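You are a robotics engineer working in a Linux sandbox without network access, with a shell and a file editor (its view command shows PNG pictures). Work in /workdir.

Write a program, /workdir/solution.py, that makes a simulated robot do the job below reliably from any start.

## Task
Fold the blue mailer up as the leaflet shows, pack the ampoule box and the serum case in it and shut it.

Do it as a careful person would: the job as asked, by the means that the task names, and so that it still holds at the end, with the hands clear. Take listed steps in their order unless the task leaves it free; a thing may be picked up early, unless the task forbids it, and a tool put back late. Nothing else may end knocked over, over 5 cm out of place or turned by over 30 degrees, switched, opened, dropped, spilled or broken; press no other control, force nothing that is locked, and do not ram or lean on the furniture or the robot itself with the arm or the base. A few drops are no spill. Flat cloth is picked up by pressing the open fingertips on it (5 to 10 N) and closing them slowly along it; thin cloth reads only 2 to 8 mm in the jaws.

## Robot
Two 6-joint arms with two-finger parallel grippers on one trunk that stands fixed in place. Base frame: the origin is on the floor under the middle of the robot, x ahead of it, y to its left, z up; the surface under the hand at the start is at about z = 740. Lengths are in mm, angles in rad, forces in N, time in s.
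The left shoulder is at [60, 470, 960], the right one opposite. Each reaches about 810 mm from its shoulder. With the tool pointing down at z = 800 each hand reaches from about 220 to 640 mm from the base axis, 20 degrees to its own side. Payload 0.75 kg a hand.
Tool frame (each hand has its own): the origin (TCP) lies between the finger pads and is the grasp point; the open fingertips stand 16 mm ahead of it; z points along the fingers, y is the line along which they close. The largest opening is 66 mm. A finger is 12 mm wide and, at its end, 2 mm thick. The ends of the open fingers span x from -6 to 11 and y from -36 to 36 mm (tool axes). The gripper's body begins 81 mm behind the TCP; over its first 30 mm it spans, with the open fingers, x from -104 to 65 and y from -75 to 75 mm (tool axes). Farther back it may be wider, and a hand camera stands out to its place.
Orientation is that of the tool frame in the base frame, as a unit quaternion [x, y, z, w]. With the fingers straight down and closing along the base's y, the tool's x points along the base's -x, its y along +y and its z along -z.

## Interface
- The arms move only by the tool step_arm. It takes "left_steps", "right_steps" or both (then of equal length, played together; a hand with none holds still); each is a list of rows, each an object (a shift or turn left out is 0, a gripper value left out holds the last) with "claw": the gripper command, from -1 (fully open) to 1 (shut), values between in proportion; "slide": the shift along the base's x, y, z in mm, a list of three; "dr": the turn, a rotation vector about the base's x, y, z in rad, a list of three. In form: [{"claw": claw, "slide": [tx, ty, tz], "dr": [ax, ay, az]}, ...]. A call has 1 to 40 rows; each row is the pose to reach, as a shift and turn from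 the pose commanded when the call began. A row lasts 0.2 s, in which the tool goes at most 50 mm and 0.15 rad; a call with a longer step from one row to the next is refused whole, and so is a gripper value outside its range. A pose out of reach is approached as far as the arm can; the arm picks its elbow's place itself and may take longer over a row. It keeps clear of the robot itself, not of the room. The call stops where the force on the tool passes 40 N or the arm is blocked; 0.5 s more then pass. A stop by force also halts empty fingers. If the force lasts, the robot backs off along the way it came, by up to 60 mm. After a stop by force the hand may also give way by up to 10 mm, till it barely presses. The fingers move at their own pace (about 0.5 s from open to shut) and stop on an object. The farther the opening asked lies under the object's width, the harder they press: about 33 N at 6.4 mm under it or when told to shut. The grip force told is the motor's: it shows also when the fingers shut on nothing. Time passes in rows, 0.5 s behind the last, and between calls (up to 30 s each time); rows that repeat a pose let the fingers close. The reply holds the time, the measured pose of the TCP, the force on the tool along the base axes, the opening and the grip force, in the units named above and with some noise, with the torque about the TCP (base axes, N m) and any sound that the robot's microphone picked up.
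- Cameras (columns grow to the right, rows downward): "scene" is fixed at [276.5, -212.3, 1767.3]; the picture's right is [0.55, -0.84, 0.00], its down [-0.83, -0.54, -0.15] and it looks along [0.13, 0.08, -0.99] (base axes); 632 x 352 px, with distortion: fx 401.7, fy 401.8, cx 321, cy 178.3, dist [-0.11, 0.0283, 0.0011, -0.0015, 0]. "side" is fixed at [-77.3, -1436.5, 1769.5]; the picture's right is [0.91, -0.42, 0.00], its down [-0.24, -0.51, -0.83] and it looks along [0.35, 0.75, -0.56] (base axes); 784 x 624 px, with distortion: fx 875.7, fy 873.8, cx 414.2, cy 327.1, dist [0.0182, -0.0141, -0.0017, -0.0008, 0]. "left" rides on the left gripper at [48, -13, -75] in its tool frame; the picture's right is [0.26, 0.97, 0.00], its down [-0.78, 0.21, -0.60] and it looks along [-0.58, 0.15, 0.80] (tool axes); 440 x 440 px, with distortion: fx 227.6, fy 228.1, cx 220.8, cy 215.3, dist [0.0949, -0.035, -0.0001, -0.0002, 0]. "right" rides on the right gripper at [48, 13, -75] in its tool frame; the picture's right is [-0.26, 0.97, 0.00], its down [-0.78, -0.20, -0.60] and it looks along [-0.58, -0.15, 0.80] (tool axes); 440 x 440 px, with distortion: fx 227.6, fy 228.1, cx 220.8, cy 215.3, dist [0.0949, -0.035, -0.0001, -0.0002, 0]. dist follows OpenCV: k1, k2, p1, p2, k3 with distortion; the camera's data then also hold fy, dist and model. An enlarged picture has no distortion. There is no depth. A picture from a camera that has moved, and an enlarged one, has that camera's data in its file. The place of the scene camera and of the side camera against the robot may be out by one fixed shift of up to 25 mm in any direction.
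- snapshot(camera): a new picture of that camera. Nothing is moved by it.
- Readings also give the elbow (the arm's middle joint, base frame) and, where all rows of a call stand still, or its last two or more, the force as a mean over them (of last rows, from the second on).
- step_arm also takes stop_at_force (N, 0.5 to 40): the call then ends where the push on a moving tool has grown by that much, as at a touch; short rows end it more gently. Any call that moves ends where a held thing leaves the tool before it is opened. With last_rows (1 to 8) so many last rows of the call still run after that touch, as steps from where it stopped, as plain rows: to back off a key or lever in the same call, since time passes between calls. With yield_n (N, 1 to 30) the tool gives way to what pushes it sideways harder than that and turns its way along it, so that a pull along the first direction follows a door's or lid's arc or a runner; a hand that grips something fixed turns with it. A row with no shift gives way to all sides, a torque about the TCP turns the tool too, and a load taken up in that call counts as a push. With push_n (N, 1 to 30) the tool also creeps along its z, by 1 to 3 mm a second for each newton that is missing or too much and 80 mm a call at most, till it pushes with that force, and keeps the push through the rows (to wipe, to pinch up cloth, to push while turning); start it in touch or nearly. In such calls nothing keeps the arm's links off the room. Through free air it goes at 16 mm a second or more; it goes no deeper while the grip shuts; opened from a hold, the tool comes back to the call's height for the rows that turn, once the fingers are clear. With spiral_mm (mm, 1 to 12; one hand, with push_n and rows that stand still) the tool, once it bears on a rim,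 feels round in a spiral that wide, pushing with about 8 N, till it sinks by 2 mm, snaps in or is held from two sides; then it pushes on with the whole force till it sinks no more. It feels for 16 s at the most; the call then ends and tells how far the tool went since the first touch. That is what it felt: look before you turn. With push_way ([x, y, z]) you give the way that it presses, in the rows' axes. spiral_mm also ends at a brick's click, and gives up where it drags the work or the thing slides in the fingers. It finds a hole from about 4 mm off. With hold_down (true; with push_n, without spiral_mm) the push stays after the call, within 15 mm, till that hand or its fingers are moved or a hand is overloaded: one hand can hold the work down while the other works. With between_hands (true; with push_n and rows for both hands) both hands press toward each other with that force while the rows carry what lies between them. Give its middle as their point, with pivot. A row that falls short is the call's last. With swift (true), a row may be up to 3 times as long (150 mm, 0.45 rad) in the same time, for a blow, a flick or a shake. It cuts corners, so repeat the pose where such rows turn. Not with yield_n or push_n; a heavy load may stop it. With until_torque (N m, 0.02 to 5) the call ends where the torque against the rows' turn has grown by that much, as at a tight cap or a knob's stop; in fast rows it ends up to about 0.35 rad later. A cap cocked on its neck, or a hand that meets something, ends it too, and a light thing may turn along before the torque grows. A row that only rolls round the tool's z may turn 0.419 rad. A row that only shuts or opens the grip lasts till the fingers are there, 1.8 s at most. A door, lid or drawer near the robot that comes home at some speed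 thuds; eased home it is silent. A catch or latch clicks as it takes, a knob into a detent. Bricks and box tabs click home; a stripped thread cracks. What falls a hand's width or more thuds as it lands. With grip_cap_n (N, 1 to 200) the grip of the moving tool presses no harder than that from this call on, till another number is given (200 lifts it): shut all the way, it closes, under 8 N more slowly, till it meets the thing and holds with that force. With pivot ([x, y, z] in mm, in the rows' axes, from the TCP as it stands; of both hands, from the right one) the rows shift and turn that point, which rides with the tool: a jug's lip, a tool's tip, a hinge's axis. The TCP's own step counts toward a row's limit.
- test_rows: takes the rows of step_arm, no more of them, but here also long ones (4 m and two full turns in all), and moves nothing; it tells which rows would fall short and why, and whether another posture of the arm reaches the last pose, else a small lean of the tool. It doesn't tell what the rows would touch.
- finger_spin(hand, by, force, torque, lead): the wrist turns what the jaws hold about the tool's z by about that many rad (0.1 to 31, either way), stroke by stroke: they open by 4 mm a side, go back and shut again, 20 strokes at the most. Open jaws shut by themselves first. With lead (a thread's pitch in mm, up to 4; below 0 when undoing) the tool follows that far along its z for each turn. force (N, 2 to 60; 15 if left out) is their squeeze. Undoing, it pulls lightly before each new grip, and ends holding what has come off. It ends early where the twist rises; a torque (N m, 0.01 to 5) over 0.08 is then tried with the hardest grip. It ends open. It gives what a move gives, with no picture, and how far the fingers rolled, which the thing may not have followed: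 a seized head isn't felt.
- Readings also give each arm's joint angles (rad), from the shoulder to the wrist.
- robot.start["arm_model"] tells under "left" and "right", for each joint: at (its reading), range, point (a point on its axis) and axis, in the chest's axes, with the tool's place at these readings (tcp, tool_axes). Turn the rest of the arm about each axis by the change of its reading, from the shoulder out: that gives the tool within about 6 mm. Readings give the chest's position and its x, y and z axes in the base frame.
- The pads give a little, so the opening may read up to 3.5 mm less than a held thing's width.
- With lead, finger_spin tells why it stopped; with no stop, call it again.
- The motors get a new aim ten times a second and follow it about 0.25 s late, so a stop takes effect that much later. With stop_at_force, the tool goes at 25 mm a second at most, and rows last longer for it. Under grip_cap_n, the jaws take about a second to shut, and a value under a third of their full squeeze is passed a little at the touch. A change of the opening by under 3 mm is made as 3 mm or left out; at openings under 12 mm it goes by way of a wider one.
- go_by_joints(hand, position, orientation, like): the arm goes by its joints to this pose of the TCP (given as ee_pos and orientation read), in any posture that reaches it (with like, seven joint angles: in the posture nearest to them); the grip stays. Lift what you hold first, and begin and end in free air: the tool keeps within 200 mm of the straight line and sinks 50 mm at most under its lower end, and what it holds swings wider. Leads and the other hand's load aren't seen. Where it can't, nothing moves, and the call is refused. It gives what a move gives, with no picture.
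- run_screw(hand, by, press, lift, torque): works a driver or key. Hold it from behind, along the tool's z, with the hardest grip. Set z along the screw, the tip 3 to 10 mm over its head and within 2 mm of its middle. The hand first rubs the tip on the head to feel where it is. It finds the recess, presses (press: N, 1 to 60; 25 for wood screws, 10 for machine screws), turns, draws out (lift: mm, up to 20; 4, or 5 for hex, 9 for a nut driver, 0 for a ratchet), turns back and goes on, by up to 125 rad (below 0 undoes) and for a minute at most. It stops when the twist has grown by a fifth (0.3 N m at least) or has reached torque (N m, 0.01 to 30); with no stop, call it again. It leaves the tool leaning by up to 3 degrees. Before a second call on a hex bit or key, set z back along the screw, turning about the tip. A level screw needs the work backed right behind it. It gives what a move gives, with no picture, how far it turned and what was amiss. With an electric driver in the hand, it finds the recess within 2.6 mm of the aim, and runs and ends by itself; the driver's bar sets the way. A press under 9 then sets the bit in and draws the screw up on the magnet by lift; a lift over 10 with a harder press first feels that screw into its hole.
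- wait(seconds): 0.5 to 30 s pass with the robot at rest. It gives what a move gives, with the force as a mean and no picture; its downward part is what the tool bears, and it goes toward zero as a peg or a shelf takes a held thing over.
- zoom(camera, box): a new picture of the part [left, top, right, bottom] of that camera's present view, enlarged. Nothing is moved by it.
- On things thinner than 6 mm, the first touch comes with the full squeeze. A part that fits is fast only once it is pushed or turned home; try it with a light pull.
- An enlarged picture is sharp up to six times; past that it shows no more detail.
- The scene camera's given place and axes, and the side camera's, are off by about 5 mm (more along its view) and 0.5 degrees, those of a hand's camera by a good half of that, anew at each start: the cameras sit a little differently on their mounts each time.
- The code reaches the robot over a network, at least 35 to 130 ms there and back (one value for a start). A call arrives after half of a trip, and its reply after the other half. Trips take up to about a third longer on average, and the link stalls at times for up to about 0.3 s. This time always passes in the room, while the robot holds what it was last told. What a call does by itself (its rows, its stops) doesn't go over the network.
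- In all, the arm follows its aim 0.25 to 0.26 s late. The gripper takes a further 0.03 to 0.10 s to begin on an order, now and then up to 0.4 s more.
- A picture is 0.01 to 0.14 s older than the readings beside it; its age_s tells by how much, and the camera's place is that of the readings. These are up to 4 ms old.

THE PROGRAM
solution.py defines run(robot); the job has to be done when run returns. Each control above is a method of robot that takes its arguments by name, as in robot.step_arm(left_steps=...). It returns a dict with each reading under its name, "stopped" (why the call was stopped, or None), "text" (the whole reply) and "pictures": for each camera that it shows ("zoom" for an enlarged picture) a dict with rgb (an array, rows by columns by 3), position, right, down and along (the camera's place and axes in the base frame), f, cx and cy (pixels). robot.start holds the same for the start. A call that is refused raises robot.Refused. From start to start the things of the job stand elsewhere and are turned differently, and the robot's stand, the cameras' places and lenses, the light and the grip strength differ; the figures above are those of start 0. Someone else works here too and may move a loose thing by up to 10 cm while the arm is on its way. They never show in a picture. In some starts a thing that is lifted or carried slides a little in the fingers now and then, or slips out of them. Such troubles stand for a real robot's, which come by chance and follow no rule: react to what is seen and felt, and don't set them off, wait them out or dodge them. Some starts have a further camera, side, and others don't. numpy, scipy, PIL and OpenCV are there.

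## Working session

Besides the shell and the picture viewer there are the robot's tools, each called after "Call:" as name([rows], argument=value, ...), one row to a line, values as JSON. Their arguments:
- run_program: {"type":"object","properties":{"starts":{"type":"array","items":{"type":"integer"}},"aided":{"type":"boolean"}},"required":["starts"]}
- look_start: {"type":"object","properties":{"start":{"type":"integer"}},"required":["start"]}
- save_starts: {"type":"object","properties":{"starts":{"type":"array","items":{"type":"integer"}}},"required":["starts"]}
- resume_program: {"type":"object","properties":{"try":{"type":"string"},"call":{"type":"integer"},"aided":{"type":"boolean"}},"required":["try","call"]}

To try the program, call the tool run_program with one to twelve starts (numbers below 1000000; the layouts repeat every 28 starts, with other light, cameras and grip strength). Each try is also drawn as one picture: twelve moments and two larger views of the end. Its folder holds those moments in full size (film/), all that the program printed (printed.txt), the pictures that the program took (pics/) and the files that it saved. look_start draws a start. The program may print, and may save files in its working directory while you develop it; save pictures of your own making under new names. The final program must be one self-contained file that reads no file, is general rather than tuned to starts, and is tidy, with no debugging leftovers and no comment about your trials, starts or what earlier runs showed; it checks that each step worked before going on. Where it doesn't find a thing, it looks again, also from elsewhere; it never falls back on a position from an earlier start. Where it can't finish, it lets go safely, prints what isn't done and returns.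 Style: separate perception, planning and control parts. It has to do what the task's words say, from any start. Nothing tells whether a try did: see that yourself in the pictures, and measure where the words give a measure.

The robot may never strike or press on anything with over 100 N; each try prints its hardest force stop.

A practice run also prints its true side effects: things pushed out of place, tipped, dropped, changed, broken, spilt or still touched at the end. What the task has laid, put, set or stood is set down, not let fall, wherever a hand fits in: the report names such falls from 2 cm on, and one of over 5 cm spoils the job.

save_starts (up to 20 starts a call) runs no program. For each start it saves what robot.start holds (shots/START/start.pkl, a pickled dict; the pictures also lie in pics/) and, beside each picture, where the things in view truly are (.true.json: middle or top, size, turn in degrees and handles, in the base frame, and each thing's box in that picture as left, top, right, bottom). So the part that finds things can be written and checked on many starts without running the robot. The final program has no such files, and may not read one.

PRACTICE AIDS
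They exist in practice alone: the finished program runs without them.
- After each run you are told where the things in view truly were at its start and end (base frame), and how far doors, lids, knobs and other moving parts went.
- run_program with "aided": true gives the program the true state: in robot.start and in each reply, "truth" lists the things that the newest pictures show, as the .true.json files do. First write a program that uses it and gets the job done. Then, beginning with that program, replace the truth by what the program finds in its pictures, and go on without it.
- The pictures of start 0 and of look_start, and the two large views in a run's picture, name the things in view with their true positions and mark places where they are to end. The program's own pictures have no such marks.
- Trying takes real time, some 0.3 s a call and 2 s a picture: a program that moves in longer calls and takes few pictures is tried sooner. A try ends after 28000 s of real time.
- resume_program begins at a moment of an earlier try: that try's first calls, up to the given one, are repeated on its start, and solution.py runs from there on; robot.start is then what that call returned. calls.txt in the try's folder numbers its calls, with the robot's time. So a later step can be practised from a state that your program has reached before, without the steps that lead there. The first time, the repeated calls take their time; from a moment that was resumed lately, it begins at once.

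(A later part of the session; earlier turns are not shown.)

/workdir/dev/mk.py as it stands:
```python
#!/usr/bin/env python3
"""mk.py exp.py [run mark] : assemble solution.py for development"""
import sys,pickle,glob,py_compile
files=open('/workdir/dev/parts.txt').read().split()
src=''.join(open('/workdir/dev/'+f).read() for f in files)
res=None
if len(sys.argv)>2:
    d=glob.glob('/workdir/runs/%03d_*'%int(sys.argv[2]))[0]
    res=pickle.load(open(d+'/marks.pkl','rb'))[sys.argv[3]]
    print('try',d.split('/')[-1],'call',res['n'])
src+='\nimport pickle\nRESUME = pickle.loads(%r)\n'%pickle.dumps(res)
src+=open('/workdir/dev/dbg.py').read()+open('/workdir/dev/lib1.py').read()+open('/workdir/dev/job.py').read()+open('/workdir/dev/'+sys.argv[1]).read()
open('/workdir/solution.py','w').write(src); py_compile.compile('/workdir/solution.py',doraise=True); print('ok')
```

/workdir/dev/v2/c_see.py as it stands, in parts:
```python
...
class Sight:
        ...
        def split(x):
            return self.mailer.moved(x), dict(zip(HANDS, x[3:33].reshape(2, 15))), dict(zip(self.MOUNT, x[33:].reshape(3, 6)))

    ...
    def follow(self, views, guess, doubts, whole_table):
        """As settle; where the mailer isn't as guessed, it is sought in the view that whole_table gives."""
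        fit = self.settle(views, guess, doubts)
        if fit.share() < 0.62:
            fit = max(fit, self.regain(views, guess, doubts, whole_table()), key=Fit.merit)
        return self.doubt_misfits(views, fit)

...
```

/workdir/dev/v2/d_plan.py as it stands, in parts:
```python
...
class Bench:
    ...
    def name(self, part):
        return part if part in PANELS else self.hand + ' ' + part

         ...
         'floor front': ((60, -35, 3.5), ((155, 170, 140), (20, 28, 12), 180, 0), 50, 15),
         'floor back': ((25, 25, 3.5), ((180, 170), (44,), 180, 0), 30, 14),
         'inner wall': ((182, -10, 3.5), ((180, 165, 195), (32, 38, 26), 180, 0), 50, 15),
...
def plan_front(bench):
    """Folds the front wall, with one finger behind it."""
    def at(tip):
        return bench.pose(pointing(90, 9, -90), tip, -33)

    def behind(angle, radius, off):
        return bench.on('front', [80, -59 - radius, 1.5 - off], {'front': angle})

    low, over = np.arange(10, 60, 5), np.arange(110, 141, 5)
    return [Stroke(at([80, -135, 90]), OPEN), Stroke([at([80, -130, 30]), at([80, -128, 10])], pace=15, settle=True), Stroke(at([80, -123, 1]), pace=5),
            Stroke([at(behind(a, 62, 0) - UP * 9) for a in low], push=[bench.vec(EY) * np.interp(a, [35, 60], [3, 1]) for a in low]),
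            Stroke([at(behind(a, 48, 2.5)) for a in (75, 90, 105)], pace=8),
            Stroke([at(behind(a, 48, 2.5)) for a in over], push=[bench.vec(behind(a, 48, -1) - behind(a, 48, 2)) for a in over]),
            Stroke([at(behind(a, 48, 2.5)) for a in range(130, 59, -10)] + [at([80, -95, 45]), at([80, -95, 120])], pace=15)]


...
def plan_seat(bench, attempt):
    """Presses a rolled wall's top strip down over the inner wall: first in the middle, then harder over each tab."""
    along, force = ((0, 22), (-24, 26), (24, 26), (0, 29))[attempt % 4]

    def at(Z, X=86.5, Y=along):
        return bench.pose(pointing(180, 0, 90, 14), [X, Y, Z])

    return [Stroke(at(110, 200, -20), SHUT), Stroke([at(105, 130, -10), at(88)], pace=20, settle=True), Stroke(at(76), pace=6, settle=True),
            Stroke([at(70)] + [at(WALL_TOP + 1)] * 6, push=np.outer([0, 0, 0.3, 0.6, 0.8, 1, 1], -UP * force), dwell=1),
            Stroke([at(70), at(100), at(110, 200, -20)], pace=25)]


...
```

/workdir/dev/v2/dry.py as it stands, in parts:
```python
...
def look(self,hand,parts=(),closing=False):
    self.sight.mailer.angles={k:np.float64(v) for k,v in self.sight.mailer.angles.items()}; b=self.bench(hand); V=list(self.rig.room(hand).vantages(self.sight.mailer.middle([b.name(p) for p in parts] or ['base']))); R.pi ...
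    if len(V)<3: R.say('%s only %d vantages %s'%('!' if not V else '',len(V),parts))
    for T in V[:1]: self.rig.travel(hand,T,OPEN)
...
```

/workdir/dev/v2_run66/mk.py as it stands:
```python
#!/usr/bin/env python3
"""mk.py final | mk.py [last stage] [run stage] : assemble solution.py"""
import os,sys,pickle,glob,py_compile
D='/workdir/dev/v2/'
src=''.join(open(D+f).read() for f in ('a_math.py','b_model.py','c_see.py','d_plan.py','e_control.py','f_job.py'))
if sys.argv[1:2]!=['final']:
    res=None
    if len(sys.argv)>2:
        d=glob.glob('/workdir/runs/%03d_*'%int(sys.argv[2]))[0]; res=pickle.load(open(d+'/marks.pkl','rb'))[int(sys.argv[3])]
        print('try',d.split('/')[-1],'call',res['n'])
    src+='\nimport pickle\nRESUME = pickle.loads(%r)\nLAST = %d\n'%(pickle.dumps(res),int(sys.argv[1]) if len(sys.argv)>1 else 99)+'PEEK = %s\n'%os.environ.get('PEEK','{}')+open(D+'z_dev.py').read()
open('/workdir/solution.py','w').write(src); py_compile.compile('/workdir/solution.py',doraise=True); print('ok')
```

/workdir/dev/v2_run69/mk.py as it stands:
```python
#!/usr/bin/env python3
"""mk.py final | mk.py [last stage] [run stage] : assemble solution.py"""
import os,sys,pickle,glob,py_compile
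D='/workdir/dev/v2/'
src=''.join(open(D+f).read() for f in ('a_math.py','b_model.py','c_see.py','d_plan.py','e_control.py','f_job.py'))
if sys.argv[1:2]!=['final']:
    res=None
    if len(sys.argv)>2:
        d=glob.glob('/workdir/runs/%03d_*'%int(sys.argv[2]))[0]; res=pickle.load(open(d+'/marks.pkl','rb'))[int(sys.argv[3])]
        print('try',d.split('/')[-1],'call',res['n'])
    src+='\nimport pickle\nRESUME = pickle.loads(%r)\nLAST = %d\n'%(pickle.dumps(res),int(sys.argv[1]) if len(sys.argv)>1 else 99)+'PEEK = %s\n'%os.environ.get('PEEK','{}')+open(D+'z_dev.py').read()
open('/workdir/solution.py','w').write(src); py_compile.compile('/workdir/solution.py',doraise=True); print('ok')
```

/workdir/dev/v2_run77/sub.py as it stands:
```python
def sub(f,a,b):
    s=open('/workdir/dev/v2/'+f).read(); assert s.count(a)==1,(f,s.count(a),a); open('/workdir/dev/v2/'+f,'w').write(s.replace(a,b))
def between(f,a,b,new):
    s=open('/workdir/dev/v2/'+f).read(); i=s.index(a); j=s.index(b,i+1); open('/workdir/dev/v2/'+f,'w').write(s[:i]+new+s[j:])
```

```bash
cd /workdir/dev/v2; cut -c1-170 /workdir/runs/079*/log.txt; sed 's/np.float64//g; s/  */ /g' /workdir/runs/079*/strokes.txt | cut -c1-120 | sed -n 3,16p
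```

```text
== 12 shutting the lid (call 671, t 0)
 674 look r v2 sh 0.91 0.88~1.0 0.94~0.6 at 385 -62 -91 err 0.0 1.9 0.1 lid=-3/-1 tuck=52/53
 694 look r v4 sh 0.96 0.95~0.3 at 379 -64 -91 err -0.1 1.1 -0.1 lid=80/80 *LW=90/103
 694 > right press_lid 
 708 look r v4 sh 0.98 0.98~0.2 at 381 -62 -91 err -0.9 0.5 -0.2 lid=85/84 *LW=90/114
 708 > right press_lid 
 722 look r v4 sh 0.98 0.91~0.5 at 381 -61 -91 err -0.5 1.6 -0.2 lid=91/91 *LW=90/101
The mailer is folded, packed and shut.
 722 WITHDRAW it did not come out right
end call 725 t 1614 cpu 18
678 r shut/close_lid 2 tcp [ 23.5 -32.9 95.4] off [-2.3 -3.1 0.7] F [ 5.5 -5.1 5.3] op 52.9 other 22
679 l shut/close_lid 0 tcp [-179.9 -25.1 164.8] off [ 0.2 0.4 -0.3] F [ 5.9 7. -3.4] op 55.9 other 4
680 r shut/close_lid 0 tcp [ 23.9 -33. 102.5] off [-1.9 1. 1.2] F [ 5.9 -5.6 0.7] op 66.0 other 10
681 r shut/close_lid 1 tcp [ 23.5 -44.5 89. ] off [-2.2 7. 11.6] F [ 1.3 3.2 18.5] op 66.0 other 8
682 r shut/close_lid 2 tcp [ 24.2 -44.3 88.5] off [-6.5 10.7 20.3] F [-0.2 4.1 21.8] op 66.0 other 7
683 r shut/close_lid 3 tcp [ 24. -51.5 104.9] off [-1.7 -0.1 -0.2] F [ 1.1 -0.4 -5.3] op 66.0 other 6
684 r shut/close_lid 4 tcp [ 24.4 -51.5 160.5] off [-1.4 -0.1 0.4] F [ 0.8 0.1 -4.8] op 66.0 other 6
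696 r shut/work 0 tcp [ 0.1 -47.9 135.4] off [ 0.1 -0.7 0.1] F [-1.2 2. 2.9] op 49.9 other 2
697 r shut/work 1 tcp [ -3.4 -45.6 97.5] off [-3.4 1.6 14.2] F [ 1.8 -1.4 21.5] op 51.1 other 2
698 r shut/work 2 tcp [ -3.6 -46.4 92.1] off [-9. 4.8 24.8] F [ 0.6 0.2 23.2] op 50.1 other 3
699 r shut/work 3 tcp [ -1.7 -48.6 134.5] off [-1.7 -1.3 -0.8] F [ 2. 0. -5.1] op 49.9 other 2
710 r shut/work 0 tcp [ 0.2 -49.4 135. ] off [ 0.2 -2.2 -0.3] F [-2. 0.4 2.9] op 49.9 other 1
711 r shut/work 1 tcp [ -2.1 -47.8 91. ] off [-2.1 -0.6 7.7] F [-1.2 -1.5 15.9] op 50.7 other 0
712 r shut/work 2 tcp [ -1.1 -50. 78. ] off [-6.6 1.2 10.8] F [-4.1 1.7 17. ] op 49.6 other 1
```

```bash
cd /workdir/dev/v2
for p in 15:258 22:274; do s=${p%:*}; n=${p#*:}; sed 's/np.float64//g; s/  */ /g; s/act.work//' /workdir/runs/077_start$s/strokes.txt | awk -v n=$n '$1>=n-5 && $1<=n' | cut -c1-110; done; W=130 ./lg.sh 77 15 4 | cut -c1-110; cat a_math.py b_model.py c_see.py d_plan.py e_control.py f_job.py > /tmp/all.py; python3 - <<'E'
import re,ast
s=open('/tmp/all.py').read(); t=ast.parse(s)
for n in ast.walk(t):
    if isinstance(n,(ast.FunctionDef,ast.ClassDef)) and not n.name.startswith('__'):
        if len(re.findall(r'\b'+n.name+r'\b',s))<2: print('unused',n.name)
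    if isinstance(n,ast.FunctionDef):
        used={x.id for x in ast.walk(n) if isinstance(x,ast.Name)}
        for a in n.args.args:
            if a.arg not in used and a.arg!='self': print('arg',n.name,a.arg)
for n in t.body:
    if isinstance(n,ast.Assign):
        for x in ast.walk(n.targets[0]):
            if isinstance(x,ast.Name) and len(re.findall(r'\b'+x.id+r'\b',s))<2: print('const',x.id)
L=[len(l) for l in s.split('\n')]; print(len(L),'lines; >150:',sum(l>150 for l in L),'>140:',sum(l>140 for l in L),'>120:',sum(l>120 for l in L))
E
grep -n "def follow" -A12 a_math.py | cut -c1-100 | head -16; head -22 a_math.py | cut -c1-160
```

```text
254 r  0 tcp [ 82.5 -97.2 31.2] off [0. 0.7 0.2] F [ 0.3 -0.1 3.1] op 65.9 other 21
255 r  1 tcp [ 81.2 -92.3 22.6] off [-1.3 0.6 0.7] F [ 5.7 -4.7 6.4] op 65.9 other 20
256 r  2 tcp [ 82.2 -67.6 59.4] off [-0.7 -5.2 -5.4] F [-0.2 -3. -9.4] op 65.9 other 21
257 r  3 tcp [ 80.2 -23.7 68.1] off [-2.3 -4.8 -1.3] F [ 6.3 -8.9 4.7] op 65.9 other 20
258 r  4 tcp [79.6 2.2 57.8] off [0. 0. 0.] F [-0.3 0.9 1.4] op 65.9 other 5
270 r  0 tcp [ 83.9 -99.1 30.3] off [ 1.4 -1.2 -0.6] F [ 0.4 -1.3 2.8] op 65.6 other 19
271 r  1 tcp [ 82.6 -92. 22. ] off [0.1 0.9 0. ] F [ 5.1 -4.9 3.4] op 65.6 other 19
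272 r  2 tcp [ 81.7 -66.2 59.5] off [-1.2 -3.7 -5.4] F [ 0.2 -3.3 -10.4] op 65.9 other 20
273 r  3 tcp [ 80.4 -23.4 68.9] off [-2.1 -4.5 -0.6] F [ 7.6 -9.7 1.1] op 65.9 other 20
274 r  4 tcp [79.3 4.9 58.5] off [0. 0. 0.] F [0.4 0.5 0.7] op 65.9 other 2
== 4 folding the front wall (call 229, t 452)
 230 > left holds floor back
 237 look r v2 sh 0.97 0.99~0.6 at 380 -57 -90 front=-1/?
 237 > right pry ('front',)
 252 look r v2 sh 0.94 0.96~0.7 at 384 -57 -88 front=14/?
 252 > right front 
   STOPPED call 258 stopped in row 7 (left hand): the force on the tool passed its limit at 40 N (the readings
 258 WITHDRAW stopped in row 7 (left hand): the force on the tool passed its limit at 40 N (the readings
 268 look r v2 sh 0.94 0.95~0.3 at 394 -56 -81 front=69/?
 272 look r v2 sh 0.94 at 394 -56 -81
 273 > left holds outer wall
 277 > right holds outer wall
 288 look r v2 sh 0.92 at 384 -69 -86
 289 > left holds outer wall
 293 > right holds outer wall
 304 look r v2 sh 0.94 at 379 -64 -88
 304 > left holds floor back
 311 look r v2 sh 0.93 0.91~0.3 at 380 -65 -88 front=69/?
unused run
2108 lines; >150: 5 >140: 23 >120: 133
172:    def follow(self, q, poses):
173-        """Joint path along the poses from q; None where it leaves the reach or jumps."""
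174-        out = []
175-        for T in poses:
176-            found = [q + wrap(s - q) for s in self.solutions(T)]
177-            if not found:
178-                return None
179-            q = min(found, key=lambda s: np.abs(s - q).sum())
180-            out.append(q)
181-        return np.array(out)
182-
183-
184-ARMS = {h: Kinematics(h) for h in HANDS}
"""Folds the blue mailer, packs the ampoule box and the serum case in it and shuts it.

Parts: geometry, models of the arms and things, perception, planning, control, and the job itself.
Lengths are in mm and forces in N; crease angles, tilts and headings are in degrees, joint angles in rad.
"""
import contextlib
import itertools
import math

import cv2
import numpy as np
from scipy.optimize import minimize
from scipy.spatial import cKDTree
from scipy.spatial.transform import Rotation as Rot

# ====================================================================== geometry

HANDS = ('left', 'right')
SIDE = {'left': 1.0, 'right': -1.0}
OTHER = {'left': 'right', 'right': 'left'}
EX, EY, UP = np.eye(3)
rad, deg = math.radians, math.degrees
```

```bash
cd /workdir/dev/v2; cat > /tmp/e4.py <<'E'
from sub import *
d='d_plan.py'
between('a_math.py',"\n    def follow(self, q, poses):","\n\nARMS = ","")
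sub(d,"np.arange(10, 60, 5), np.arange(110, 141, 5)","np.arange(10, 60, 5), np.linspace(110, 136, 7)")
sub(d,"((180, 170), (44,), 180, 0), 30, 14)","((180, 170), (44,), 180, 0), 26, 14)")
sub(d,"((0, 22), (-24, 26), (24, 26), (0, 29))","((0, 20), (-24, 24), (24, 24), (0, 27))")
E
PYTHONPATH=. python3 /tmp/e4.py; tail -8 a_math.py | cut -c1-120; awk 'length>140{print FILENAME":"FNR": "$0}' a_math.py b_model.py c_see.py d_plan.py e_control.py f_job.py
```

```text
        return (tips[1:] - tips[0]) @ force * 10

    def margin(self, q):
        """How far the nearest joint limit is."""
        return float(np.min(np.minimum(q - self.LOW, self.HIGH - q)))


ARMS = {h: Kinematics(h) for h in HANDS}
b_model.py:79:         'front': Panel('base', (0, -59.0), (0, -1), both([(91.3, -59.0), (91.3, -120.9), (11, -120.9), (9.5, -115.4), (5.5, -111.4), (0.1, -110)])),
b_model.py:82:         'tuck': Panel('lid', (0, 234.9), (0, 1), both([(78, 234.9), (77.9, 267.2), (76.5, 276.1), (71.6, 284.1), (63.8, 289.3), (55, 291)]))}
b_model.py:88:         panels[hand + ' outer'] = Panel('base', (s * 93.2, 0), (s, 0), flip([(93.2, -60.7), (156.1, -60.7), (156.1, 60.7), (93.2, 60.7)], s))
b_model.py:89:         panels[hand + ' top'] = Panel(hand + ' outer', (s * 154.4, 0), (s, 0), flip([(154.4, -56.6), (161.1, -56.6), (161.1, 56.6), (154.4, 56.6)], s))
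b_model.py:91:                                         flip([(161.1, -56.5), (221.6, -53.5)] + flip(tab, 1, -1)[::-1] + tab + [(221.6, 53.5), (161.1, 56.5)], s))
c_see.py:238:     low, high, step = {'back': (0, 98, 2.5), 'front': (0, 100, 5), 'lid': (-9, 94, 3), 'ear': (-42, 135, 6)}.get(name.split()[-1], (-15, 125, 5))
c_see.py:422:             return minimize(cost, x, method='Nelder-Mead', options={'initial_simplex': x + np.vstack([np.zeros(3), np.diag([1, 1, 3])]) * step,
d_plan.py:25: PALM = np.vstack([shell((-25, 25, -75, 75, -81), (-25, 25, -75, 75, -111), 17), shell((-104, -25, -25, 25, -81), (-104, -25, -25, 25, -135), 17),
d_plan.py:26:                   shell((25, 65, -25, 25, -72), (25, 65, -25, 25, -100), 17), shell((-35, 35, -35, 35, -111), (-35, 35, -35, 35, -220), 24)])
d_plan.py:139:     for X, Y, height in ((20, -20, 190), (20, 70, 190), (130, -20, 190), (130, 70, 190), (150, 20, 230), (190, -20, 200), (90, 150, 220), (200, 60, 250)):
d_plan.py:306:         first, plan = 1, [Stroke(wedge(165, 60), OPEN), Stroke(wedge(148, 11), pace=15, settle=True), Stroke([wedge(140, 4), wedge(100, 4)], pace=5)]
d_plan.py:310:     return plan + [Stroke([at(angle) for angle in (*angles, *np.arange(top - 6, last, -6))] + [at(last)], pace=30), Stroke(shifted(at(last), aside), pace=30)]
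d_plan.py:322:     return [Stroke(at([80, -135, 90]), OPEN), Stroke([at([80, -130, 30]), at([80, -128, 10])], pace=15, settle=True), Stroke(at([80, -123, 1]), pace=5),
d_plan.py:367:                for a, b, c, d, sink in dense([(spanned, back_ear, front, front_ear, 6), (np.interp(spanned, [72, 88], [87, 91]), 100, 88, 100, 0)], 12)]
d_plan.py:409:     return [Stroke(at(255, 70), OPEN), Stroke(at(236, low + 8), pace=15, settle=True), Stroke([at(228, low), at(205, low), at(181, 9)], pace=5),
d_plan.py:489:             Stroke(at(first, 0), SHUT, dwell=3), Stroke([at(angle, 0) for angle in (*np.linspace(first, top, 17)[1:], *np.linspace(top, rest, 8))]),
d_plan.py:562:     home = [Stroke([pushing(68, *key) for key in zip(widen, (16, 12, 8, 4))], widen), Stroke([pushing(angle) for angle in np.linspace(70, 90, 8)]),
d_plan.py:622:             Stroke([at(start + 12, 11), at(end + 5.5, 11), at(start + 15, 14)], pace=5), Stroke([at(start + 15, 100), at(190, 110)], pace=25)]
e_control.py:122:             self.swing(hand, self.room(hand).route(self.joints(hand), self.posture(hand, T), max(self.opening(hand), opening or 0)), opening)
f_job.py:34:                 ('raising the back wall', self.raise_back), ('folding the front wall', self.fold_front), ('folding the back wall', self.fold_back),
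f_job.py:203:             self.rig.play({hand: self.rig.stroke_rows(hand, Stroke([move @ T for move in moves], push=-UP * 12)) for hand, (_, T) in grips.items()})
f_job.py:283:             self.fold('right', 'floor front', ['back', 'wing'], lambda bench: bench.angle('back') > 24 or bench.lift('wing', 134.8, 192) < 5,
f_job.py:462:         rig.perform(hand, [Stroke(T, rig.opening(hand) + 7, dwell=3), Stroke(shifted(T, UP * 40), pace=10), Stroke(shifted(T, UP * 100), pace=25)])
```

```bash
cd /workdir/dev/v2 && wc -l *.py && cat mk.py
```

```text
   173 a_math.py
   172 b_model.py
   449 c_see.py
    11 crop.py
   622 d_plan.py
    75 dry.py
   152 e_control.py
   528 f_job.py
    14 mk.py
    20 show.py
     4 sub.py
    34 t_cal.py
    39 t_cal2.py
    33 t_cal3.py
    28 t_cal4.py
    19 t_follow.py
    46 t_mc.py
     8 t_reach.py
    16 t_roll.py
    17 t_see.py
    15 t_slid.py
    25 t_slide.py
    10 t_van.py
    13 t_wing.py
    11 x_cinch.py
    22 x_latch.py
    17 x_lid.py
   154 z_dev.py
  2727 total
#!/usr/bin/env python3
"""mk.py final | mk.py [last stage] [run:start:stage ...] : assemble solution.py"""
import os,sys,pickle,glob,py_compile,re
D='/workdir/dev/v2/'
src=''.join(open(D+f).read() for f in ('a_math.py','b_model.py','c_see.py','d_plan.py','e_control.py','f_job.py'))
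if sys.argv[1:2]!=['final']:
    res={}
    for a in sys.argv[2:]:
        r,s,k=a.split(':'); d=glob.glob('/workdir/runs/%03d_start%s'%(int(r),s))[0]; m=pickle.load(open(d+'/marks.pkl','rb'))[int(k)]
        t=int(re.search(r'^== %s .*, t (\d+)'%k,open(d+'/log.txt').read(),re.M).group(1)); res[t]=m
        print('try',d.split('/')[-1],'call',m['n'],'t',t)
    src+='\nimport pickle\nRESUMES = pickle.loads(%r)\nLAST = %d\n'%(pickle.dumps(res),int(sys.argv[1]) if len(sys.argv)>1 else 99)+'PEEK = %s\n'%os.environ.get('PEEK','{}')+open(D+'z_dev.py').read()
    if os.environ.get('EXTRA'): src+=open(D+os.environ['EXTRA']).read()
open('/workdir/solution.py','w').write(src); py_compile.compile('/workdir/solution.py',doraise=True); print('ok')
```

```bash
cd /workdir/dev/v2 && cat f_job.py
```

```text
# ====================================================================== the job

NEAR_PLACE, FAR_PLACE = lying(322, -70, TABLE_Z, -90), lying(382, -58, TABLE_Z, -90)
SPARE_PLACES = {'left': lying(555, 245, TABLE_Z, 45), 'right': lying(400, -470, TABLE_Z, 0)}
WALLS = ('back', 'front')


class Failed(Exception):
    pass


def within(A, B, distance, angle):
    apart = gap(A, B)
    return apart[0] < distance and apart[1] < rad(angle)


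class Job:
    """The steps of the job. Each is looked at when it is done, and done again where it has not worked."""

    def __init__(self, robot):
        self.sight = Sight()
        self.rig = Rig(robot, self.sight)
        self.place = NEAR_PLACE
        self.holds = {}
        self.held_at = None
        self.shaken = False
        self.trims = self.seatings = 0
        self.gripped = None

    def stages(self):
        return [('finding the mailer', self.survey), ('making room', self.make_room), ('easing the side flaps', self.ease_flaps),
                ('raising the back wall', self.raise_back), ('folding the front wall', self.fold_front), ('folding the back wall', self.fold_back),
                ('folding the ears in', self.fold_ears), ('folding the right wall', lambda: self.fold_side('right', 'floor end', 'ears')),
                ('folding the left wall', lambda: self.fold_side('left', 'wall top', 'wall top')),
                ('packing the ampoule box', self.pack_ampoules), ('packing the serum case', self.pack_serum),
                ("folding the lid's flaps", self.fold_lid_flaps), ('shutting the lid', self.shut)]

    def bench(self, hand):
        return Bench(hand, self.sight.mailer)

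    # ------------------------------------------------------------------ looking

    def overview(self):
        return self.rig.overview(np.vstack(self.sight.mailer.outlines()))

    def whole_table(self):
        return self.rig.view('scene')

    def find_blank(self):
        view = self.whole_table()
        mailer, share = self.sight.search(view, Mailer(FAR_PLACE))
        if share < 0.4:
            raise Setback('the flat mailer is not in sight')
        self.sight.mailer = self.sight.refine([view], mailer, 10, {}, [6, 4, 3]).mailer

    def survey(self):
        """Finds the flat blank, and measures the errors of the arms and cameras by looking at it from many sides."""
        rig, sight = self.rig, self.sight
        for hand in HANDS:
            rig.anchor(hand)
        sight.grey['scene'] = table_colour([rig.snapshot('scene')])
        for _ in self.attempts(4):
            with self.guarded():
                self.find_blank()
                views = [self.overview()]
                for hand in HANDS:
                    shots = []
                    for q in survey_postures(hand, sight.mailer):
                        rig.swing(hand, joint_line(rig.joints(hand), q), OPEN)
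                        shots.append((rig.snapshot(hand), rig.read_joints(hand)))
                    rig.swing(hand, joint_line(rig.joints(hand), posture(hand, rest_pose(hand))))
                    sight.grey[hand] = table_colour([cam for cam, _ in shots])
                    views += [View(hand, cam, sight.grey[hand], joints) for cam, joints in shots]
                if sight.calibrate(views + [self.overview()]):
                    return

    def look(self, hand, parts=(), closing=False):
        """Measures the mailer with the scene camera and a free hand's; the named creases may stand anywhere."""
        names = [self.bench(hand).name(part) for part in parts]
        doubts = [closing_ways()] if closing else [crease_ways(name) for name in names]
        for _ in range(3):
            guess, views, found = self.sight.mailer, [], False
            for T in self.rig.room(hand).vantages(guess.middle(names or ['base']), closing):
                self.rig.travel(hand, T, OPEN)
                views = (views or [self.overview()]) + [self.rig.view(hand)]
                fit = self.sight.follow(views, self.sight.mailer, doubts, self.whole_table)
                if fit.share() > 0.55:
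                    self.sight.mailer, found = fit.mailer, not any(fit.amiss(*carried_by([name])) for name in names)
                if fit.sure(names) and not closing or len(views) > 3 or not within(self.sight.mailer.T, guess.T, 30, 15):
                    break
            if not found:
                raise Setback('the mailer is not clearly seen')
            if within(self.sight.mailer.T, guess.T, 30, 15):
                return

    def make_sure_unmoved(self):
        """Checks with the scene camera alone that the mailer lies where it did."""
        fit = self.sight.follow([self.overview()], self.sight.mailer, [], self.whole_table)
        if fit.share() < 0.55:
            raise Setback('the mailer is not clearly seen')
        if not within(fit.mailer.T, self.sight.mailer.T, 7, 3):
            self.sight.mailer = fit.mailer
            raise Setback('the mailer has moved')

    def find(self, name):
        """Looks for a thing to pack from one place after another."""
        for hand, T in lookouts(HANDS if name == 'ampoule box' else HANDS[::-1]):
            self.rig.travel(hand, T, OPEN)
            views = [self.whole_table(), self.rig.view(hand)]
            near = self.sight.spot(views, name)
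            block = None if near is None else self.sight.block(views, name, near)
            if block is not None:
                return block
            self.rig.travel(hand, rest_pose(hand))
        raise Setback('the %s is not in sight' % name)

    def inspect(self, hand, name, near):
        block = self.sight.block([self.rig.overview(near[None], 80), self.rig.view(hand)], name, near)
        if block is None:
            raise Setback('the %s is not where it was' % name)
        return block

    # ------------------------------------------------------------------ attempts

    def attempts(self, count):
        self.trouble = 'it did not come out right'
        yield from range(count)
        raise Failed(self.trouble)

    @contextlib.contextmanager
    def guarded(self):
        """After a setback, takes the hands away, so that the attempt can be made again."""
        try:
            yield
        except (Setback, Unreachable) as trouble:
            self.trouble, self.shaken = str(trouble), True
            self.withdraw()

    def withdraw(self):
        """Sets down what is carried, lets go and takes both hands to their rest poses."""
        rig = self.rig
        for hand in sorted(HANDS, key=lambda hand: hand in self.holds):
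            if rig.load[hand] is not None:
                with contextlib.suppress(Setback, Unreachable):
                    self.set_aside(hand, 100)
            loosen = [] if hand in self.holds else [Stroke(shifted(rig.pose(hand), UP * 2), rig.opening(hand) + 12, pace=20, dwell=2)]
            self.forget_hold(hand)
            rig.load[hand] = None
            for _ in range(3):
                with contextlib.suppress(Setback, Unreachable):
                    if rig.room(hand).clearance(rig.pose(hand), rig.opening(hand)) < 15:
                        strokes, loosen = loosen + plan_release(rig.pose(hand)), []
                        rig.perform(hand, strokes)
                    rig.travel(hand, rest_pose(hand), OPEN)
                    rig.anchor(hand)
                    break

    # ------------------------------------------------------------------ holding and moving the mailer

    def forget_hold(self, hand):
        """Ears that are let go spring back, and so do the walls, unless the other side is rolled."""
        if self.holds.pop(hand, None) == 'ears':
            self.expect(hand, {'back ear': 77, 'front ear': 75})
            if self.bench(OTHER[hand]).angle('outer') < 80:
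                self.expect(hand, {'back': 59, 'front': 60})

    def release(self, hand):
        if hand in self.holds:
            self.rig.perform(hand, plan_release(self.rig.pose(hand), 35 if self.holds[hand] == 'ears' else 10))
            self.forget_hold(hand)
        self.rig.travel(hand, rest_pose(hand), OPEN)

    def release_both(self):
        for hand in sorted(HANDS, key=lambda hand: hand in self.holds):
            self.release(hand)

    def press(self, hand, hold, T):
        plan = plan_hold(T, hold)
        self.rig.approach(hand, plan)
        if not self.holds:
            self.make_sure_unmoved()
        self.rig.perform(hand, plan[1:])
        self.holds[hand], self.held_at = hold, self.sight.mailer.T
        if gap(self.rig.pose(hand), T)[0] > 22:
            raise Setback('the %s hand has missed its hold' % hand)

    def square(self, distance=13, angle=4.5):
        """Slides the mailer to its place under both hands, if it is farther from there than given; after a setback, less is allowed."""
        if self.shaken:
            self.look('right')
            self.shaken, distance, angle = False, 8, 3
        for _ in range(4):
            if within(self.sight.mailer.T, self.place, distance, angle):
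                return
            grips, moves = plan_slide(self.sight.mailer, self.place)
            if not grips or len(grips) == 1 and within(self.sight.mailer.T, self.place, distance, 180):
                return
            self.release_both()
            for hand, (hold, T) in grips.items():
                self.press(hand, hold, T)
            self.rig.play({hand: self.rig.stroke_rows(hand, Stroke([move @ T for move in moves], push=-UP * 12)) for hand, (_, T) in grips.items()})
            self.sight.mailer = self.sight.mailer.placed(moves[-1] @ self.sight.mailer.T)
            self.release_both()
            self.look('right')

    def move_to(self, place):
        self.place = place
        for _ in self.attempts(4):
            with self.guarded():
                self.look('right')
                return self.square(9, 3)

    def holding(self, hand, hold):
        slipped = hold == 'ears' and self.bench(hand).upright() < 78
        return self.holds == {hand: hold} and within(self.held_at, self.sight.mailer.T, 9, 4) and not slipped

    def hold(self, hand, hold):
        """Has one hand hold the mailer in the given way, unless it already does."""
        if not self.holding(hand, hold):
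            self.release_both()
            self.square()
            if hold == 'ears':
                self.cinch(hand)
            else:
                self.press(hand, hold, hold_pose(self.bench(hand), hold)[0])

    def cinch(self, hand):
        self.hold(OTHER[hand], 'floor middle')
        self.look(hand, WALLS)
        self.work(hand, plan_cinch, {'back': 87, 'front': 87, 'back ear': 100, 'front ear': 100})
        self.holds[hand], self.trims = 'ears', 0
        self.release(OTHER[hand])

    def trim(self, hand):
        self.rig.perform(hand, plan_trim(self.bench(hand), self.rig.target(hand), self.rig.opening(hand)))
        self.expect(hand, {'back': 87, 'front': 87})
        self.trims += 1

    # ------------------------------------------------------------------ folding

    def expect(self, hand, angles):
        bench = self.bench(hand)
        self.sight.mailer = bench.mailer.folded({bench.name(part): angle for part, angle in angles.items()})

    def work(self, hand, planner, outcome, *args):
        plan = planner(self.bench(hand), *args)
        self.rig.approach(hand, plan)
        self.rig.perform(hand, plan[1:])
        self.expect(hand, outcome)

    def fold(self, hand, hold, parts, done, act, count=7):
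        """While the other hand holds the mailer, the hand acts on the named creases until a look shows that they are done."""
        def fitting():
            standing = hold == 'ears' and not self.holding(OTHER[hand], hold) and self.bench(hand).upright() > 83
            return 'floor end' if standing else hold

        for attempt in self.attempts(count + 1):
            with self.guarded():
                if self.shaken:
                    self.look(hand, parts)
                self.hold(OTHER[hand], fitting())
                self.look(hand, parts)
                if done(self.bench(hand)):
                    return
                if attempt < count and self.holding(OTHER[hand], fitting()):
                    act(self.bench(hand))

    def ease_flap(self, hand, hold):
        self.fold(hand, hold, ['outer'], lambda bench: bench.lift('inner', 221.6, 0) > 8,
                  lambda bench: self.work(hand, plan_pry, {'top': 8, 'inner': 4}, 'inner'))

    def ease_flaps(self):
        for hand in HANDS:
            self.ease_flap(hand, 'floor side')

    def raise_back(self):
        for _ in self.attempts(3):
            if self.bench('right').lift('wing', 134.8, 192) < 7:
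                self.fold('right', 'lid', ['wing'], lambda bench: bench.lift('wing', 134.8, 192) > 7,
                          lambda bench: self.work('right', plan_pry, {'wing': 12}, 'wing'))
            self.fold('right', 'floor front', ['back', 'wing'], lambda bench: bench.angle('back') > 24 or bench.lift('wing', 134.8, 192) < 5,
                      lambda bench: self.work('right', plan_back, {'back': 35}, 96))
            if self.sight.mailer.angles['back'] > 24:
                return self.move_to(FAR_PLACE)

    def fold_front(self):
        def act(bench):
            if bench.angle('front') < 7:
                self.work('right', plan_pry, {'front': 14}, 'front')
            else:
                self.work('right', plan_front, {'front': 69})

        self.fold('right', 'floor back', ['front'], lambda bench: bench.angle('front') > 58, act, 10)

    def fold_back(self):
        self.fold('right', 'inner wall', ['back', 'wing'], lambda bench: bench.angle('back') > 56,
                  lambda bench: self.work('right', plan_back, {'back': 65}, 142))

    def fold_ears(self):
        for hand, wall in itertools.product(HANDS[::-1], WALLS):
            self.fold(hand, 'floor middle', [wall, wall + ' ear'], lambda bench: bench.angle(wall + ' ear') > 64,
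                      lambda bench: self.work(hand, plan_ear, {wall + ' ear': 75}, wall))

    def raise_side(self, hand, hold):
        def act(bench):
            if bench.lift('inner', 221.6, 0) < 5:
                self.work(hand, plan_pry, {'top': 8, 'inner': 4}, 'inner')
            else:
                self.work(hand, plan_raise_side, {'outer': 45, 'top': 25, 'inner': 9})

        self.fold(hand, hold, ['outer'], lambda bench: bench.angle('outer') > 30, act)

    def roll(self, hand):
        self.rig.clicks = self.seatings = 0
        self.work(hand, plan_roll_side, {'outer': 48, 'top': 60, 'inner': 40})
        self.latch(hand)

    def latch(self, hand):
        """Squeezes a rolled flap and presses it down, if its two walls have come between the fingers."""
        rig, bench = self.rig, self.bench(hand)
        if rig.opening(hand) > 24:
            rig.perform(hand, plan_squeeze(bench))
        caught = rig.opening(hand) < 24
        if caught:
            self.expect(hand, {'outer': 90, 'top': 86, 'inner': 94, 'back ear': 90, 'front ear': 90, 'back': 88, 'front': 89})
            rig.perform(hand, plan_latch(bench, self.seatings // 2))
        rig.perform(hand, plan_unhand_side(bench, 30 if caught else 56))

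    def seat(self, hand):
        """Presses a rolled flap down from above; while its tabs haven't clicked, it is squeezed anew every other time."""
        self.seatings += 1
        if self.seatings % 2:
            self.work(hand, plan_seat, {}, self.seatings // 2)
        else:
            self.work(hand, plan_straddle, {})
            self.latch(hand)

    def roll_side(self, hand, hold):
        """Works on a raised side flap until it is rolled and pressed down, and both its tabs have been heard to click."""
        def done(bench):
            return rolled(bench) and self.seatings % 2 and (self.rig.clicks >= 2 or self.seatings >= 7)

        def act(bench):
            if rolled(bench):
                self.seat(hand)
            elif bench.angle('wing') > 4:
                self.work(hand, plan_bend_wing, {'wing': 0}, -10 - bench.angle('wing'))
            elif self.holds[OTHER[hand]] != 'ears' or walls_ready(bench, 0.6 * self.trims):
                self.roll(hand)
            elif self.trims < 3:
                self.trim(OTHER[hand])
            else:
                self.release_both()

        self.rig.clicks = self.seatings = 0
        self.fold(hand, hold, [*WALLS, 'outer', 'wing'], done, act, 22)

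    def fold_side(self, hand, first_hold, second_hold):
        self.raise_side(hand, first_hold)
        self.roll_side(hand, second_hold)

    def fold_wing(self, hand, limit):
        """Folds a wing to a right angle; one that goes past the limit would come down on the goods, and is bent back."""
        limits = [limit, limit + 3, 135]

        def act(bench):
            angle = bench.angle('wing')
            if angle < 24:
                top = 72 if bench.angle('tuck') > 20 else 104
                self.work(hand, plan_bend_wing, {'wing': top / 2}, top)
            elif angle < 90:
                self.work(hand, plan_wing, {'wing': 95}, 2 if angle < 70 else 15)
            else:
                limits.pop(0)
                self.work(hand, plan_bend_wing, {'wing': 92}, 88 - 0.8 * (angle - 92))

        self.fold(hand, 'wall top, aslant', ['lid', 'wing'], lambda bench: 86 < bench.angle('wing') < limits[0], act, 10)

    def fold_lid_flaps(self):
        self.fold_wing('left', 97)
        self.fold('right', 'wall top, aslant', ['lid', 'tuck'], lambda bench: bench.angle('tuck') > 45,
                  lambda bench: self.work('right', plan_tuck, {'tuck': 56}))
        self.fold_wing('right', 135)

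    def shut(self):
        for attempt in self.attempts(7):
            with self.guarded():
                if self.shaken:
                    self.look('right', ['lid'], closing=True)
                if lid_lean(self.bench('right')) > 65:
                    self.work('right', plan_press_lid, {'lid': 90, 'tuck': 88})
                else:
                    self.close_lid()
                self.release_both()
                self.rig.wait(5)
                self.look('right', ['lid'], closing=True)
                if lid_lean(self.bench('right')) > (87 if attempt < 3 else 84):
                    return

    def close_lid(self):
        self.hold('left', 'wall top, aslant')
        self.look('right', ['lid', 'tuck'])
        guide, home = plan_shut(self.bench('right'))
        self.rig.approach('right', guide + home)
        self.rig.perform('right', guide[1:])
        self.rig.perform('left', plan_release(self.rig.pose('left')))
        self.holds.clear()
        self.rig.perform('right', home)
        self.sight.mailer = self.sight.mailer.folded({'lid': 90, 'tuck': 90, 'left wing': 90, 'right wing': 90})

    # ------------------------------------------------------------------ the things to pack

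    def pick(self, name):
        """Grips a thing and lifts it a little; gives the hand that holds it."""
        rig, block = self.rig, self.find(name)
        hand = 'left' if block.T[1, 3] > self.sight.mailer.T[1, 3] else 'right'
        self.release(OTHER[hand])
        way = easiest_way(hand, block)
        opening = OPEN if self.sight.mailer.distance(block.T[None, :3, 3])[0] > 20 else block.size[1] + 8
        rig.travel(hand, shifted(grasp_pose(block, way), UP * 90), opening)
        for height in (30, 0):
            seen = self.inspect(hand, name, block.T[:3, 3]).facing(block)
            if not within(seen.T, block.T, 30, 25):
                raise Setback('the %s has moved' % name)
            block = seen
            rig.perform(hand, [Stroke(shifted(grasp_pose(block, way), UP * height), pace=10, settle=height > 0)])
        rig.perform(hand, [Stroke(grasp_pose(block, way), block.size[1] - 6, dwell=4)])
        rig.load[hand] = Block(inv(rig.pose(hand)) @ block.T, block.size)
        self.gripped = rig.load[hand], rig.view(hand)
        return hand

    def check_load(self, hand):
        """Makes sure that the hand still holds its load, and measures how that has slid in the fingers."""
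        rig = self.rig
        if abs(rig.opening(hand) - rig.load[hand].size[1]) > 4.5:
            rig.load[hand] = None
            raise Setback('the %s hand holds nothing' % hand)
        rig.load[hand] = self.sight.slid(*self.gripped, rig.view(hand)) or rig.load[hand]

    def over(self, hand, place, height):
        """The tool's pose with its load at that height over a place; in the box the hand has to lean away from the lid."""
        self.check_load(hand)
        leans = (8, 24) if within(place, self.sight.mailer.T, 60, 181) else (-8, 30)
        return shifted(placing_pose(hand, self.rig.load[hand], place, leans), UP * height)

    def carry(self, hand, place, height):
        """Brings the load over a place, from the robot's side."""
        rig = self.rig
        rise = self.over(hand, place, height)[2, 3] - rig.target(hand)[2, 3]
        rig.perform(hand, [Stroke(shifted(rig.target(hand), UP * rise), pace=15)])
        rig.travel(hand, shifted(self.over(hand, place, height), -EX * 28))
        rig.perform(hand, [Stroke(self.over(hand, place, height - 15), pace=10, settle=True)])

    def set_down(self, hand, place):
        rig = self.rig
        rig.perform(hand, [Stroke(self.over(hand, place, 28), pace=12)])
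        T = self.over(hand, place, 0)
        rig.perform(hand, [Stroke(shifted(T, UP * 10), pace=8), Stroke(T, pace=4)])
        rig.load[hand] = None
        rig.perform(hand, [Stroke(T, rig.opening(hand) + 7, dwell=3), Stroke(shifted(T, UP * 40), pace=10), Stroke(shifted(T, UP * 100), pace=25)])

    def set_aside(self, hand, height):
        self.carry(hand, SPARE_PLACES[hand], height)
        self.set_down(hand, SPARE_PLACES[hand])

    def make_room(self):
        """Sets aside what lies where the blank and the hands have to go, and slides the blank within reach of both hands."""
        for name in GOODS:
            for _ in self.attempts(5):
                with self.guarded():
                    if not in_the_way(self.find(name)):
                        break
                    hand = self.pick(name)
                    self.set_aside(hand, 70)
                    self.release(hand)
        self.move_to(NEAR_PLACE)

    def packed(self, hand, name, X):
        """Where a thing lies in the box, in the mailer's frame."""
        block = self.inspect(hand, name, apply(self.sight.mailer.T, [X, 4, 12]))
        return Block(inv(self.sight.mailer.T) @ block.T, block.size)

    def pack(self, name, X):
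        for _ in self.attempts(6):
            with self.guarded():
                self.release_both()
                self.square()
                self.look('left' if X < 0 else 'right')
                hand, place = self.pick(name), self.sight.mailer.T @ lying(X, 4, BOARD, 90)
                self.carry(hand, place, 100)
                self.make_sure_unmoved()
                self.set_down(hand, place)
                block = self.packed(hand, name, X)
                if leaves_room(block):
                    return block

    def pack_ampoules(self):
        block = self.pack('ampoule box', -27)
        for _ in self.attempts(4):
            with self.guarded():
                self.release('left')
                self.look('right')
                self.work('right', plan_shove, {}, block, -14)
                self.look('right')
                block = self.packed('right', 'ampoule box', -40)
                if block.corners()[:, 0].max() < -8.5:
                    return

    def pack_serum(self):
        self.pack('serum case', 25)


def run(robot):
    job = Job(robot)
    stages = job.stages()
    for number, (name, stage) in enumerate(stages):
        try:
            stage()
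        except Exception as trouble:
            print('Stopped while %s: %s.' % (name, trouble))
            print('Not done: %s.' % '; '.join(name for name, _ in stages[number:]))
            break
    else:
        print('The mailer is folded, packed and shut.')
        job.withdraw()
```

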